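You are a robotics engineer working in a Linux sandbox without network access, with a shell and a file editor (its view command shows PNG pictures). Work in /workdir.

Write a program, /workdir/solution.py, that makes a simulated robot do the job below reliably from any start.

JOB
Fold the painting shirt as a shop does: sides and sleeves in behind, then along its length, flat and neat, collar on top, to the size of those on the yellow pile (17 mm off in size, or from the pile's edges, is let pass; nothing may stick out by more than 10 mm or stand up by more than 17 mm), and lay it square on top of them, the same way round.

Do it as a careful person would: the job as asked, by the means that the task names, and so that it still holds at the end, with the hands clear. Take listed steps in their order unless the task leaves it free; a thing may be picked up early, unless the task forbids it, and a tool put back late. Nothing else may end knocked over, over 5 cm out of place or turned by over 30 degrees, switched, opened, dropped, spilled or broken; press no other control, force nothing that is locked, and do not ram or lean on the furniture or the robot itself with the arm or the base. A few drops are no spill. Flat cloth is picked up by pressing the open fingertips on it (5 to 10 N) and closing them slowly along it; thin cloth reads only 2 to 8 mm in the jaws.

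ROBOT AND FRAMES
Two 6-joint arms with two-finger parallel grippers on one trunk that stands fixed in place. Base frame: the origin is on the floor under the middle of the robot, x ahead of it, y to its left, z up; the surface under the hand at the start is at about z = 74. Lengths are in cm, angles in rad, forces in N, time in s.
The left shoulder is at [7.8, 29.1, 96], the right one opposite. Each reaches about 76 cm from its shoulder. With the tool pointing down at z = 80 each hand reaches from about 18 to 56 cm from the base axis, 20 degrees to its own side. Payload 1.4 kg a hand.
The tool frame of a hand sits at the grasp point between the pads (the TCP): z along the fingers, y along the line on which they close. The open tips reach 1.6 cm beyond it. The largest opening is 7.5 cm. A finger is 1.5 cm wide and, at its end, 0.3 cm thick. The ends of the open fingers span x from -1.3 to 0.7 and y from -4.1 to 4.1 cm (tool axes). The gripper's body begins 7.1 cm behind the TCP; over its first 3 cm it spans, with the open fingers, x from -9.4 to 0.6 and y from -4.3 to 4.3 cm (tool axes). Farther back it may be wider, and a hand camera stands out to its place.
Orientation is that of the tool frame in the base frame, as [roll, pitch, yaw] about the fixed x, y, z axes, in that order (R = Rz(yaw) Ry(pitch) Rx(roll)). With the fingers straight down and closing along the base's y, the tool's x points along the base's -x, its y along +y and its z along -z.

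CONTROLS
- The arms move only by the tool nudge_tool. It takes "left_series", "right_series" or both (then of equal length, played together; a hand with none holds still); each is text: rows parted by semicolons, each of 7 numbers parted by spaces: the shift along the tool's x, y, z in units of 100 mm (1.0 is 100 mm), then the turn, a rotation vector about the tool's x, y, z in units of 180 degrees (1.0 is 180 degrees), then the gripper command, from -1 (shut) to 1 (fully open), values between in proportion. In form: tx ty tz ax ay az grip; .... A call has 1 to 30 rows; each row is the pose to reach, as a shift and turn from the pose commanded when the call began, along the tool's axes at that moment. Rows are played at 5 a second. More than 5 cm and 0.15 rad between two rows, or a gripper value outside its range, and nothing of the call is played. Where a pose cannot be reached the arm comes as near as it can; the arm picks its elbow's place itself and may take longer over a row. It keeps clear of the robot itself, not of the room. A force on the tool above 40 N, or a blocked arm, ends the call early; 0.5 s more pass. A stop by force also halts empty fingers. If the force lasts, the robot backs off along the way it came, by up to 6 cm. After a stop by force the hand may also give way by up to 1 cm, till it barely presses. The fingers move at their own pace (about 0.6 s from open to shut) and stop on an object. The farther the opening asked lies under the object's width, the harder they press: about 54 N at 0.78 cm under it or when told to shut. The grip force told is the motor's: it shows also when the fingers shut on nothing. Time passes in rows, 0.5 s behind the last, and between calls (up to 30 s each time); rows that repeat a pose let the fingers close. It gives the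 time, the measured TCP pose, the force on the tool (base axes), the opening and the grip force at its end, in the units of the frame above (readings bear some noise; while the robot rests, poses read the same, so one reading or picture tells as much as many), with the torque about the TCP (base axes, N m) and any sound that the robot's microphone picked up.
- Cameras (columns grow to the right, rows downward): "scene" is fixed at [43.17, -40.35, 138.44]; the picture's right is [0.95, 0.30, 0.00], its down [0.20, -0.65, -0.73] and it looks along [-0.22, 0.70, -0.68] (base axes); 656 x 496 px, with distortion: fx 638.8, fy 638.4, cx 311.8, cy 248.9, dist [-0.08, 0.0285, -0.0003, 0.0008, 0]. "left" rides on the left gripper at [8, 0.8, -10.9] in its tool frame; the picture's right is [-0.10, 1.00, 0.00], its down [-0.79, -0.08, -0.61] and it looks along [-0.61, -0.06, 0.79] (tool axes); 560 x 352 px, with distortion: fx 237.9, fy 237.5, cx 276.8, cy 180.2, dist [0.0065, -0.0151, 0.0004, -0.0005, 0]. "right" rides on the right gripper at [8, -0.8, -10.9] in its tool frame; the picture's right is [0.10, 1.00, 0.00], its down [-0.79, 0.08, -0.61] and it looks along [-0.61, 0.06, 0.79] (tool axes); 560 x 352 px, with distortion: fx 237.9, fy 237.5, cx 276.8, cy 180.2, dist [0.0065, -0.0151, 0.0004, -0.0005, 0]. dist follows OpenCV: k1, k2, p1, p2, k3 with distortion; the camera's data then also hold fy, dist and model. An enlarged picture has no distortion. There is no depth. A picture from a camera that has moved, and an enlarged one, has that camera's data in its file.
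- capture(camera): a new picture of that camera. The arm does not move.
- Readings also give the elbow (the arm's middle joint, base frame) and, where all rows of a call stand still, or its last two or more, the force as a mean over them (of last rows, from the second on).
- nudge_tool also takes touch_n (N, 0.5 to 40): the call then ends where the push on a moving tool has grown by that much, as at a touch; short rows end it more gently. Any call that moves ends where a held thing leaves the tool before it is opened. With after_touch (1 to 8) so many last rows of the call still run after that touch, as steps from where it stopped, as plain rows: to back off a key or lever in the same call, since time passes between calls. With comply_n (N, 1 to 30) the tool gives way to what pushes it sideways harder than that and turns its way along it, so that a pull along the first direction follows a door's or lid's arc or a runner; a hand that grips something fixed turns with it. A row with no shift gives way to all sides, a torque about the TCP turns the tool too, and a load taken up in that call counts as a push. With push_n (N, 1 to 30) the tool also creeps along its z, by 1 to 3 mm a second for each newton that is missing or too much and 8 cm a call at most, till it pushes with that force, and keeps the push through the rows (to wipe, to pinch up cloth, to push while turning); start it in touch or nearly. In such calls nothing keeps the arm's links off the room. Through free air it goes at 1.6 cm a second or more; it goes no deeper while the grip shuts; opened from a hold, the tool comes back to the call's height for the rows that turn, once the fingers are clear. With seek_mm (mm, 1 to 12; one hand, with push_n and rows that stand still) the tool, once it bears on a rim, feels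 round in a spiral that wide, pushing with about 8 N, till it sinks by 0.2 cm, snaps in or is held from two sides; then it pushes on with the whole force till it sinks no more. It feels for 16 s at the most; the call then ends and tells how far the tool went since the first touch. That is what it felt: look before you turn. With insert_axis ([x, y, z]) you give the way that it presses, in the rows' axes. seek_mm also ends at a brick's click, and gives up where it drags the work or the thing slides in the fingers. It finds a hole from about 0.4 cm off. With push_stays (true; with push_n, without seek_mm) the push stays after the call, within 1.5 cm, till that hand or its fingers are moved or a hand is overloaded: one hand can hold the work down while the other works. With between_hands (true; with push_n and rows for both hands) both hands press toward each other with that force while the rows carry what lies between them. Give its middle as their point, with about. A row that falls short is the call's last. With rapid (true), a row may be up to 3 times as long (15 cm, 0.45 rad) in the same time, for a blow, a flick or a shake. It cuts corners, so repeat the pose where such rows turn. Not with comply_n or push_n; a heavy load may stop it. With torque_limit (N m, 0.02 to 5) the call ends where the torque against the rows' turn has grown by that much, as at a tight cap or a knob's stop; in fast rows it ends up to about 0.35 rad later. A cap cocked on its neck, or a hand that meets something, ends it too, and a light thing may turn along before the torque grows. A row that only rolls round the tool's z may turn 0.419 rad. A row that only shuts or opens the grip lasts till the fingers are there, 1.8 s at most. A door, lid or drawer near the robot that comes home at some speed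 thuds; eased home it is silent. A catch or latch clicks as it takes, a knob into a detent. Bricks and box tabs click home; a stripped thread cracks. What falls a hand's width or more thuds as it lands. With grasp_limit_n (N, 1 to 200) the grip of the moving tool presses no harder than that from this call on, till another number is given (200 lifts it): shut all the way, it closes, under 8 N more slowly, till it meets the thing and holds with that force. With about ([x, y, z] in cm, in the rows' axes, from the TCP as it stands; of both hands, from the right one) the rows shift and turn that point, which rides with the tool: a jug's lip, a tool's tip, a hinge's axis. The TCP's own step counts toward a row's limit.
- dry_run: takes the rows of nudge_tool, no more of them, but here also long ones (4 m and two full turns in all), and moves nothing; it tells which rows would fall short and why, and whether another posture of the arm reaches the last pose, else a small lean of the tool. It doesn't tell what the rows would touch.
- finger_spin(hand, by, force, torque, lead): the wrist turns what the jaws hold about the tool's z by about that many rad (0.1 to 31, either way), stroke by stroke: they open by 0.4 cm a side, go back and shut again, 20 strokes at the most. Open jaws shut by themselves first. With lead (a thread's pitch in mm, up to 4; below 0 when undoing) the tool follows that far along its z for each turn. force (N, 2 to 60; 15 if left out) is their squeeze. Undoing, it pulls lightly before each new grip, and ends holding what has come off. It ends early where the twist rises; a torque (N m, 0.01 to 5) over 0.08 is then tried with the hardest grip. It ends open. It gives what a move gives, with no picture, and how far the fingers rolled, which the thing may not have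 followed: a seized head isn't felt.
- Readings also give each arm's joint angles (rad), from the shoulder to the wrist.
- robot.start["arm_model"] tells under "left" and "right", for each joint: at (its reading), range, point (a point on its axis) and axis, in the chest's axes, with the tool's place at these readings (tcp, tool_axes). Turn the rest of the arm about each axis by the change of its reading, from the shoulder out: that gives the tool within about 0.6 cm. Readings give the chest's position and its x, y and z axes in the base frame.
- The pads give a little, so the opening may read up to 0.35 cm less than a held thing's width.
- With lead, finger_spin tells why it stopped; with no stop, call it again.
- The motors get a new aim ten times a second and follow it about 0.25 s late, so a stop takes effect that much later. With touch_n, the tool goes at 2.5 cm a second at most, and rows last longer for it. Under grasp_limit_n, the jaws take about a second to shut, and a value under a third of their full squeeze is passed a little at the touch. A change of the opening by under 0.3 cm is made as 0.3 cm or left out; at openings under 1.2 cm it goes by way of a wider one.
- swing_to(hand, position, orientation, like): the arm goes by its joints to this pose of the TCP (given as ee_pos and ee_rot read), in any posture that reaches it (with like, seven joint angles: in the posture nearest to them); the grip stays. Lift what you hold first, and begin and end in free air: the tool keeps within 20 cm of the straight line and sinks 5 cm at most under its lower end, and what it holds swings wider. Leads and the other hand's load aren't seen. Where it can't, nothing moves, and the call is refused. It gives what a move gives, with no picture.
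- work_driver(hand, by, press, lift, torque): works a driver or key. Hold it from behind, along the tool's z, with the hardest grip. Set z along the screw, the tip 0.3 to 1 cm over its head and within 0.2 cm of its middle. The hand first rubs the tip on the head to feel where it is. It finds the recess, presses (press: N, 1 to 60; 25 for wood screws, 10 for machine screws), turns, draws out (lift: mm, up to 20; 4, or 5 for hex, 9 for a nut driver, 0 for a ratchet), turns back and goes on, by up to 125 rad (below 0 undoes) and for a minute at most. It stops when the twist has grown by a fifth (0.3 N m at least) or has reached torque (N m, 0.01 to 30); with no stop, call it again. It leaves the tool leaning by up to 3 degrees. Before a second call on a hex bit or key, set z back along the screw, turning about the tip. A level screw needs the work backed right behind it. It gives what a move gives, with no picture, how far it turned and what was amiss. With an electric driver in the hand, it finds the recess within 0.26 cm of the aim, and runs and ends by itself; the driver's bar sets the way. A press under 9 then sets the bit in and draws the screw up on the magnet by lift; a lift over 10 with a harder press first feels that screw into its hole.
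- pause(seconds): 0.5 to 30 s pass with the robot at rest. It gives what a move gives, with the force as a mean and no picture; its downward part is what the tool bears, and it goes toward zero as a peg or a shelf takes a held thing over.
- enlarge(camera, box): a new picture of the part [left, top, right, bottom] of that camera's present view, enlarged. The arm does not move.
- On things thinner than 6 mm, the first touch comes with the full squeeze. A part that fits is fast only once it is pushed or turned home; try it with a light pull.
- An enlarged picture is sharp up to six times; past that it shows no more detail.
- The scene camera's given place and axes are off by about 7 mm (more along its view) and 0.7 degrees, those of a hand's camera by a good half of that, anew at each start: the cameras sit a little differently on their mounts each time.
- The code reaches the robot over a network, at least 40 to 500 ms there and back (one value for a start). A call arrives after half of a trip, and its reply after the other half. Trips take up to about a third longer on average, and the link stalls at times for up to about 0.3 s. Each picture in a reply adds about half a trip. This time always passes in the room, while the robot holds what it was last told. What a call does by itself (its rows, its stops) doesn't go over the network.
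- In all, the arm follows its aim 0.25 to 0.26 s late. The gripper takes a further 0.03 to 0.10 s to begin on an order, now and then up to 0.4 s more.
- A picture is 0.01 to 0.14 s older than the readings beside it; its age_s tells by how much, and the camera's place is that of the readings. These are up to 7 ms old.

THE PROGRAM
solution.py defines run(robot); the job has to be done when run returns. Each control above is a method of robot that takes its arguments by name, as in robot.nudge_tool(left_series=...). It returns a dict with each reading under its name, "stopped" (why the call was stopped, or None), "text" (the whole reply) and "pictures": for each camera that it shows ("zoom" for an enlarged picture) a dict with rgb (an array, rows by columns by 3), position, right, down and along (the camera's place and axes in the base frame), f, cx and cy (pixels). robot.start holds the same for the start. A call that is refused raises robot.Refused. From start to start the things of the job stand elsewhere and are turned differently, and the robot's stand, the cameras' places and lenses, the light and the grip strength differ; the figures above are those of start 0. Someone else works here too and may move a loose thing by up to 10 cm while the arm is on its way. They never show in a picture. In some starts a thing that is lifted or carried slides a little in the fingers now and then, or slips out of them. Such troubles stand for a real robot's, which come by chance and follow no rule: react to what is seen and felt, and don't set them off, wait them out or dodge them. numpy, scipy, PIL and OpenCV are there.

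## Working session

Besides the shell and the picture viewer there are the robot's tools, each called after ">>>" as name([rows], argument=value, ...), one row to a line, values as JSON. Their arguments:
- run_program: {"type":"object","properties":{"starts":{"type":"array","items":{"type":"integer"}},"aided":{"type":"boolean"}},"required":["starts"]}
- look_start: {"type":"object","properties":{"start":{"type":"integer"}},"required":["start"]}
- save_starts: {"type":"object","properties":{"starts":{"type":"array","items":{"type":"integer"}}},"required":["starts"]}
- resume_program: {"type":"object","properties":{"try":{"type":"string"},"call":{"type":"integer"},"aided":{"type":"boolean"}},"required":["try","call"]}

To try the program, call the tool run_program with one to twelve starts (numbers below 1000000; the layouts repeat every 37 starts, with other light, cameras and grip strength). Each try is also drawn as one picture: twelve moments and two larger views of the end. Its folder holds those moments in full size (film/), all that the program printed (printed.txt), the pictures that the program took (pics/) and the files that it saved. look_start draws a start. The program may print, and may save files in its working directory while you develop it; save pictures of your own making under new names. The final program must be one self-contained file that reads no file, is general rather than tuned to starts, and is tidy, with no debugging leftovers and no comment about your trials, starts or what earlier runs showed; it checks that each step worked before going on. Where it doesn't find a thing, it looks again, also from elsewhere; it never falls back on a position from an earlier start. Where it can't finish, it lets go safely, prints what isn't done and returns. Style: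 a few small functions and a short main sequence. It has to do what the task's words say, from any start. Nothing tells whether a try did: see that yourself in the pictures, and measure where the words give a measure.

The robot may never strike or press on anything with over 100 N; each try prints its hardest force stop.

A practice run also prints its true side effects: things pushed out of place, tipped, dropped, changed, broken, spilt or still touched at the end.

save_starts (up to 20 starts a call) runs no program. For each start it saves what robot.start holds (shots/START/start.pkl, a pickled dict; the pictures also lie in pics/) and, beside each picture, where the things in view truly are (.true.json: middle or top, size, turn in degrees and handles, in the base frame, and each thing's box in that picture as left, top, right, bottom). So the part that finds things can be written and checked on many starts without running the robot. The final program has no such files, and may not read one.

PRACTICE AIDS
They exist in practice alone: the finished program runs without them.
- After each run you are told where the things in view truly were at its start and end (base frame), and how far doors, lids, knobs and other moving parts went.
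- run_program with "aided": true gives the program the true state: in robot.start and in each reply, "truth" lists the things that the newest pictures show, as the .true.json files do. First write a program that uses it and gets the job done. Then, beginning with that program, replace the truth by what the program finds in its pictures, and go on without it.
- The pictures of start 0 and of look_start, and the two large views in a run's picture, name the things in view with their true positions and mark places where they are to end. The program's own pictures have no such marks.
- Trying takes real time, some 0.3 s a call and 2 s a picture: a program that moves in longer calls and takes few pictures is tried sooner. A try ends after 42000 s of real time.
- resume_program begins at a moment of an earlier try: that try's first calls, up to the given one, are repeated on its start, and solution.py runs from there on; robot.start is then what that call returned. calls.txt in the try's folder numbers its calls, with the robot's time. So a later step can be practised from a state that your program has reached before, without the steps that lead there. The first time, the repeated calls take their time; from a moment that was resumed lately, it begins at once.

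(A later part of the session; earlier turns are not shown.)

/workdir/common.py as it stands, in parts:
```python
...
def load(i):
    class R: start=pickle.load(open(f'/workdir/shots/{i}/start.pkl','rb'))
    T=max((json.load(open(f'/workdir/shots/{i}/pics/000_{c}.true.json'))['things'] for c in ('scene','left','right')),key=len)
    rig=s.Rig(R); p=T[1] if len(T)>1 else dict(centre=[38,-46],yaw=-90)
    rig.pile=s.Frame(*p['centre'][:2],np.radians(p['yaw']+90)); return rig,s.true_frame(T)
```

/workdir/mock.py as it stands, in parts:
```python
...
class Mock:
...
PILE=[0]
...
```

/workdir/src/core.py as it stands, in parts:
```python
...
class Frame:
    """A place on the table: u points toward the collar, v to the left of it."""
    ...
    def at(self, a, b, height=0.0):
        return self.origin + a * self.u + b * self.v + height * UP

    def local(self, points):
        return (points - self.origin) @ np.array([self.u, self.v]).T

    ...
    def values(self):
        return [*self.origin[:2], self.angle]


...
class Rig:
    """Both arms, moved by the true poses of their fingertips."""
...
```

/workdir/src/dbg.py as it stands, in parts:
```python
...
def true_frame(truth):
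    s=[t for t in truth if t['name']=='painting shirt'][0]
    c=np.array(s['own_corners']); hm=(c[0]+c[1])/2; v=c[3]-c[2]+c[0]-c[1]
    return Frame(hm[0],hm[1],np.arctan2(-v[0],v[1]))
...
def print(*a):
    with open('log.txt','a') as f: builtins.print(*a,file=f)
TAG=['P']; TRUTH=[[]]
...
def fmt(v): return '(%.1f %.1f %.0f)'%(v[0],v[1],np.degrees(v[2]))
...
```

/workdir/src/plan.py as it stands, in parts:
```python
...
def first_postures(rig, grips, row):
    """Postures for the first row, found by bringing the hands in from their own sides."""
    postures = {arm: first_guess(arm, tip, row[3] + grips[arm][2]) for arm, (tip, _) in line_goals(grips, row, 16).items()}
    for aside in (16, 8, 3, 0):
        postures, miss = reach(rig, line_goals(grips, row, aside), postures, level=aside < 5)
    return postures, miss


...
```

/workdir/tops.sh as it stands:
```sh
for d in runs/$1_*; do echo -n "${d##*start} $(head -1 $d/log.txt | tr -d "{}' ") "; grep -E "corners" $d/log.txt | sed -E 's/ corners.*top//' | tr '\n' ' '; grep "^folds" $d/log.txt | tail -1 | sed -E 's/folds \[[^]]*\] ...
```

View /workdir/pics/S.png

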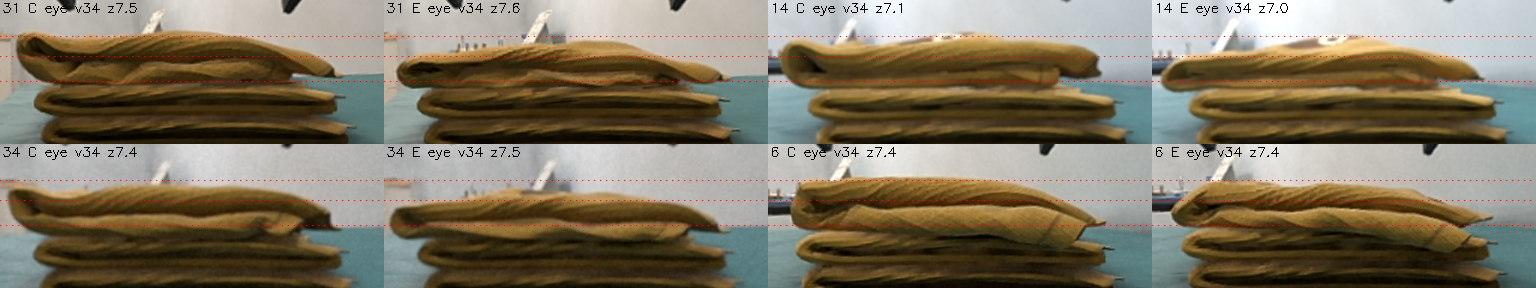

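```bash
cd /workdir && cat > cor.py <<'E'
"cor.py RUN TAG: true corners of the packet in the true top slab's frame"
import sys,glob,pickle,numpy as np, solution as s
from itertools import chain
allv=[]
for f in sorted(glob.glob(f'/workdir/runs/{sys.argv[1]}_*/views_{sys.argv[2]}.pkl')):
    T=pickle.load(open(f,'rb'))[0][1]['truth']; t=[t for t in T if t['name']=='painting shirt'][0]
    p=max([t for t in T if t['name'].startswith('folded')],key=lambda t:t['centre'][2]); F=s.Frame(*p['centre'][:2],np.radians(p['yaw']+90))
    c=F.local(np.array(t['corners'])); c=c[np.argsort(np.arctan2(c[:,1],c[:,0]))][[3,0,2,1]]; o=F.local(np.array(t['own_corners']+[t['neck']]))
    v=np.r_[c.ravel(),o.ravel(),t['top_z']-78.2]; allv.append(v)
    fm=lambda v:'fold %5.1f %4.1f %5.1f %5.1f | top %4.1f %4.1f %4.1f %5.1f | hem %3.0f %3.0f %3.0f %3.0f | sl %2.0f %2.0f %2.0f %2.0f | n %4.1f %4.1f | H %.1f'%tuple(v)
    print('%3s'%f.split('/')[-2].split('start')[1],fm(v),open(f.rsplit('/',1)[0]+'/log.txt').readline().strip().replace("'",'').replace(' ','')[:50])
print('avg',fm(np.mean(allv,0))); print(' sd',fm(np.std(allv,0)))
E
python cor.py 022 C; python cor.py 023 E
```

```text
 14 fold -11.6  7.9 -10.7  -8.3 | top  9.6  8.3  9.9  -8.5 | hem   6   3   7  -4 | sl  3  6  3  0 | n  9.9  0.3 | H 3.6 {c1:(9,8.2),c2:(8.5,7.8),taut:1.2}
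 20 fold -10.9  7.3 -10.4  -8.7 | top 10.0  9.5 10.7  -8.1 | hem   6   1   8  -3 | sl  3  1  6 -5 | n 11.0  0.6 | H 4.0 {pat:5.2}
 22 fold -10.4  7.6 -10.1  -8.5 | top  9.1  9.6 11.6  -9.0 | hem   8   7   7  -9 | sl  5  4  3 -1 | n 11.4 -2.1 | H 4.1 {c1:(9.3,9),c2:(7.8,7.6),pat:5.2}
 23 fold -10.9  6.8  -9.4  -8.0 | top 11.2  7.2 10.4  -9.3 | hem   7   6   5  -1 | sl  4  5  6 -3 | n 10.9 -1.4 | H 4.0 {half:3.5}
  3 fold -10.7  6.8  -9.7  -8.5 | top 10.0  8.5 10.6  -8.6 | hem   8   2   6  -4 | sl  3  4  4 -3 | n 10.9  0.3 | H 4.2 {drag:1,pat:4.8}
 31 fold -10.3  7.7 -10.0  -8.7 | top 10.0  8.1  9.3 -10.5 | hem   8   4   6  -7 | sl  5  4  5 -5 | n 10.8 -1.9 | H 4.1 {c1:(8.8,8.4),c2:(8.3,8.3),pat:4.8}
 32 fold -10.2  7.1 -10.3  -8.6 | top  9.0 11.1 11.8  -8.5 | hem   7  11   8  -5 | sl  6  5  7 -1 | n 11.8 -0.6 | H 3.9 {half:5}
 34 fold -10.7  7.9 -11.8  -8.7 | top  9.1  8.7  8.3 -11.6 | hem   6   5   4  -5 | sl  5  2  3 -1 | n 10.3 -1.2 | H 4.0 {half:5,w:6,taut:1.2}
  4 fold  -9.4  7.6 -10.7  -8.3 | top 10.6  8.2  9.9  -9.8 | hem   8   3   7  -5 | sl  8  0  4 -5 | n 11.2 -1.8 | H 3.6 {}
  6 fold -11.2  7.4  -9.3  -8.4 | top  8.8 10.6  7.7 -14.8 | hem   8   5   5  -9 | sl 10 -8  8 -2 | n 11.7  0.3 | H 3.4 {w:4}
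  8 fold -11.6  6.8 -10.2  -8.6 | top  8.1 11.4  9.3 -10.0 | hem   7   3   8  -2 | sl  7  4  7 -3 | n 10.6  0.8 | H 3.6 {w:6,far:13}
  9 fold -10.1  6.9  -9.8  -7.9 | top 12.6  4.5 10.4  -9.7 | hem   6   3   5  -2 | sl  5  3  5 -3 | n 11.9 -1.1 | H 4.6 {far:10,end:-8.8,pat:5.2}
avg fold -10.7  7.3 -10.2  -8.4 | top  9.8  8.8 10.0  -9.9 | hem   7   5   6  -5 | sl  5  2  5 -3 | n 11.0 -0.6 | H 3.9
 sd fold   0.6  0.4   0.6   0.3 | top  1.2  1.8  1.2   1.7 | hem   1   3   1   3 | sl  2  4  2  2 | n  0.6  1.0 | H 0.3
 14 fold -11.8  7.9 -12.5  -8.1 | top  8.9  5.5  7.1 -11.1 | hem   7  -0   5  -2 | sl  2  2 -0 -3 | n  8.5 -2.4 | H 3.7 {w:7.4,half:3.3}
 20 fold -11.1  6.8 -10.7  -8.9 | top  9.1  9.6  9.7 -10.0 | hem   8   4   8  -3 | sl  4  3  6 -4 | n 10.8 -0.9 | H 3.1 {pa:6,pb:6}
 22 fold -10.4  7.8 -10.9  -8.1 | top  9.9  8.3 10.3 -10.1 | hem   8   5   8  -5 | sl  5  4  4 -3 | n 11.0 -2.4 | H 3.2 {pb:15}
  3 fold -12.7  6.3 -13.0  -8.5 | top  6.5  9.2  8.8  -9.3 | hem   6   4   5  -3 | sl  2  4  2 -5 | n  8.6  0.6 | H 3.6 {taut:1.8,w:6}
 31 fold -11.8  7.6 -11.7  -8.8 | top  9.7  6.9  9.3  -9.5 | hem   7   4   6  -4 | sl  2  5  2 -2 | n  9.9 -1.1 | H 3.0 {pb:6,w:7}
 32 fold  -9.7  6.7 -10.2  -8.1 | top 10.6  6.8 10.3  -9.8 | hem   9   1   8  -5 | sl  5  4  3 -5 | n 11.2 -1.0 | H 3.6 {pb:6,half:3}
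 34 fold -12.2  7.7 -11.3  -8.6 | top  8.0  9.2  8.9  -9.5 | hem   8   5   8  -4 | sl  3  5  3 -6 | n  9.5 -0.7 | H 3.2 {w:7,F:12}
  6 fold -11.2  6.8 -11.0  -8.5 | top  6.9 10.9  8.1 -11.5 | hem   7  10   8  -3 | sl  5  4  5 -5 | n  9.8 -2.0 | H 3.1 {w:6,F:14}
  8 fold -11.7  7.7 -10.4  -8.4 | top  9.3  9.4  8.9 -12.3 | hem   7   3   9 -10 | sl  8  1  7 -1 | n 11.0 -0.5 | H 3.0 {w:6,half:6.3}
  9 fold -10.3  8.3 -11.5  -8.0 | top  9.6  9.3 12.1  -8.1 | hem   7   7   7  -8 | sl  6  3  5 -2 | n 11.2 -2.6 | H 3.2 {half:6.3,pb:6}
avg fold -11.3  7.4 -11.3  -8.4 | top  8.9  8.5  9.3 -10.1 | hem   7   4   7  -5 | sl  4  3  4 -4 | n 10.1 -1.3 | H 3.3
 sd fold   0.9  0.6   0.8   0.3 | top  1.3  1.5  1.3   1.1 | hem   1   3   1   2 | sl  2  1  2  2 | n  1.0  1.0 | H 0.2
```

```bash
cd /workdir && grep -rn "0.1 \* UP\|def set_opening" old/ runs/0[01]*_start*/solution.py 2>/dev/null | awk -F: '{print $3 $4}' | sort | uniq -c; grep -l "blocked" runs/*/log.txt | while read f; do echo -n "$f: "; grep -m1 -o "stopped in row [0-9]* ([a-z ]*): the arm was blocked[^;]*" $f; done | tail -20; grep -h "^press" runs/02[23]*/log.txt | sed -E 's/\[[^]]*\]//g' | awk '{print $4, $7}' | tr '\n' ';' | cut -c1-900
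```

```text
     45     follow(rig, [{arm arm.shifted(arm.aim, 0.1 * UP) for arm in poses}], opening)
     17     follow(rig, [{arm arm.shifted(arm.aim, 0.1 * UP) for arm in postures}], opening)
runs/013_start32/log.txt: runs/020_start23/log.txt: runs/021_start23/log.txt: stopped in row 10 (left hand): the arm was blocked (arm near the robot's body)
runs/023_start23/log.txt: stopped in row 3 (left hand): the arm was blocked (arm near the robot's body)
runs/023_start4/log.txt: stopped in row 1 (left hand): the arm was blocked
12.2 8.3;10.6 7.0;10.8 11.8;7.7 9.0;9.5 8.2;9.1 9.5;14.0 8.6;14.8 7.1;7.7 11.6;15.8 10.3;14.6 7.3;12.5 11.4;13.0 7.4;10.5 6.6;11.3 9.8;12.1 8.0;15.3 4.5;6.7 7.8;12.7 12.4;16.2 6.9;17.1 8.4;10.9 11.4;13.2 6.9;14.9 6.7;11.2 10.1;9.2 14.5;10.8 9.3;11.2 11.1;10.7 6.5;16.8 5.7;11.7 10.3;9.0 10.3;12.0 8.1;10.8 12.5;15.8 7.0;15.2 8.1;12.5 9.5;13.9 7.6;12.0 7.1;10.0 10.0;0.5 17.6;6.0 6.3;11.7 10.1;9.5 9.5;14.0 9.2;13.9 6.8;13.0 13.0;15.8 9.7;15.0 8.4;12.5 11.8;13.2 9.2;10.6 7.7;11.0 11.7;15.7 12.7;14.9 8.0;13.8 11.4;14.7 9.1;18.8 7.2;12.1 8.9;13.2 11.4;11.4 8.2;11.0 11.3;7.5 17.5;10.2 7.5;10.4 9.0;13.7 6.3;15.7 15.1;10.2 12.3;15.5 9.9;10.6 10.8;13.3 9.7;14.9 8.6;11.4 9.3;
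```

```bash
cd /workdir && export OMP_NUM_THREADS=1 && cat > t6.py <<'E'
import mock, solution as s, numpy as np, sys
for i in map(int,sys.argv[1:]):
    m=mock.Mock(i); rig=s.Rig(m); rig.pile=mock.PILE[0]; S=s.true_frame(m.start['truth']); o=[]
    for side in (1,-1):
        row=[*S.at(0,side*9.7),S.angle,0]
        o.append(min((round(s.first_postures(rig,{rig.left:(a,0,r),rig.right:(b,0,q)},row)[1],1),a) for a,b in ((39.8,2.8),(2.8,39.8)) for r in (0,np.pi) for q in (0,np.pi)))
    print(i,s.fmt(S.values()),*['%.1f%s'%(x,'f' if a>9 else 'n') for x,a in o],end=' | ')
E
(python t6.py $(seq 0 18) > m1.txt & python t6.py $(seq 19 36) > m2.txt; wait); cat m1.txt m2.txt
```

```text
0 (22.5 3.9 15) 0.9f 1.1f | 1 (18.9 0.5 -3) 1.7f 1.1n | 2 (23.4 -5.8 7) 1.2f 2.3n | 3 (20.4 -11.5 3) 1.3f 2.9n | 4 (28.5 14.7 1) 4.3f 1.5f | 5 (29.4 -9.7 8) 1.5f 2.2n | 6 (23.8 6.1 -2) 1.7f 1.6n | 7 (21.3 14.5 -4) 3.9f 1.3n | 8 (26.4 -8.9 26) 0.4f 3.3f | 9 (21.8 8.4 -5) 2.1f 1.2n | 10 (20.8 4.6 -5) 1.7f 1.4n | 11 (23.9 9.0 8) 2.3f 1.3f | 12 (19.4 4.8 -0) 1.2f 1.3n | 13 (26.1 -0.1 5) 1.3f 1.6n | 14 (24.4 -4.5 11) 1.2f 2.4n | 15 (23.0 -3.0 4) 1.3f 1.7n | 16 (23.9 -0.4 5) 1.4f 1.6n | 17 (24.1 -7.0 18) 0.7f 3.1n | 18 (29.2 8.8 5) 1.6f 3.6f | 19 (28.0 3.8 8) 1.3f 3.0n | 20 (19.1 15.6 -4) 3.8f 1.1n | 21 (28.4 2.1 16) 1.2f 3.1f | 22 (23.1 -3.1 10) 1.1f 2.6n | 23 (21.0 -0.7 8) 1.0f 1.7n | 24 (24.9 0.0 17) 0.9f 1.5f | 25 (20.4 1.3 12) 0.8f 1.2f | 26 (20.2 3.6 -4) 1.7f 1.3n | 27 (23.9 0.4 5) 1.4f 1.6n | 28 (20.7 8.0 -8) 1.9f 1.0n | 29 (21.4 1.7 13) 0.9f 1.2f | 30 (20.2 -1.7 -2) 1.5f 1.5n | 31 (22.9 2.4 5) 1.5f 1.7n | 32 (23.0 -3.3 11) 1.3f 2.6n | 33 (24.7 -7.9 9) 1.2f 2.9n | 34 (21.0 5.8 13) 1.3f 0.9f | 35 (30.6 -0.2 16) 1.3f 8.2f | 36 (27.0 9.4 -6) 2.0f 1.5n | 
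```

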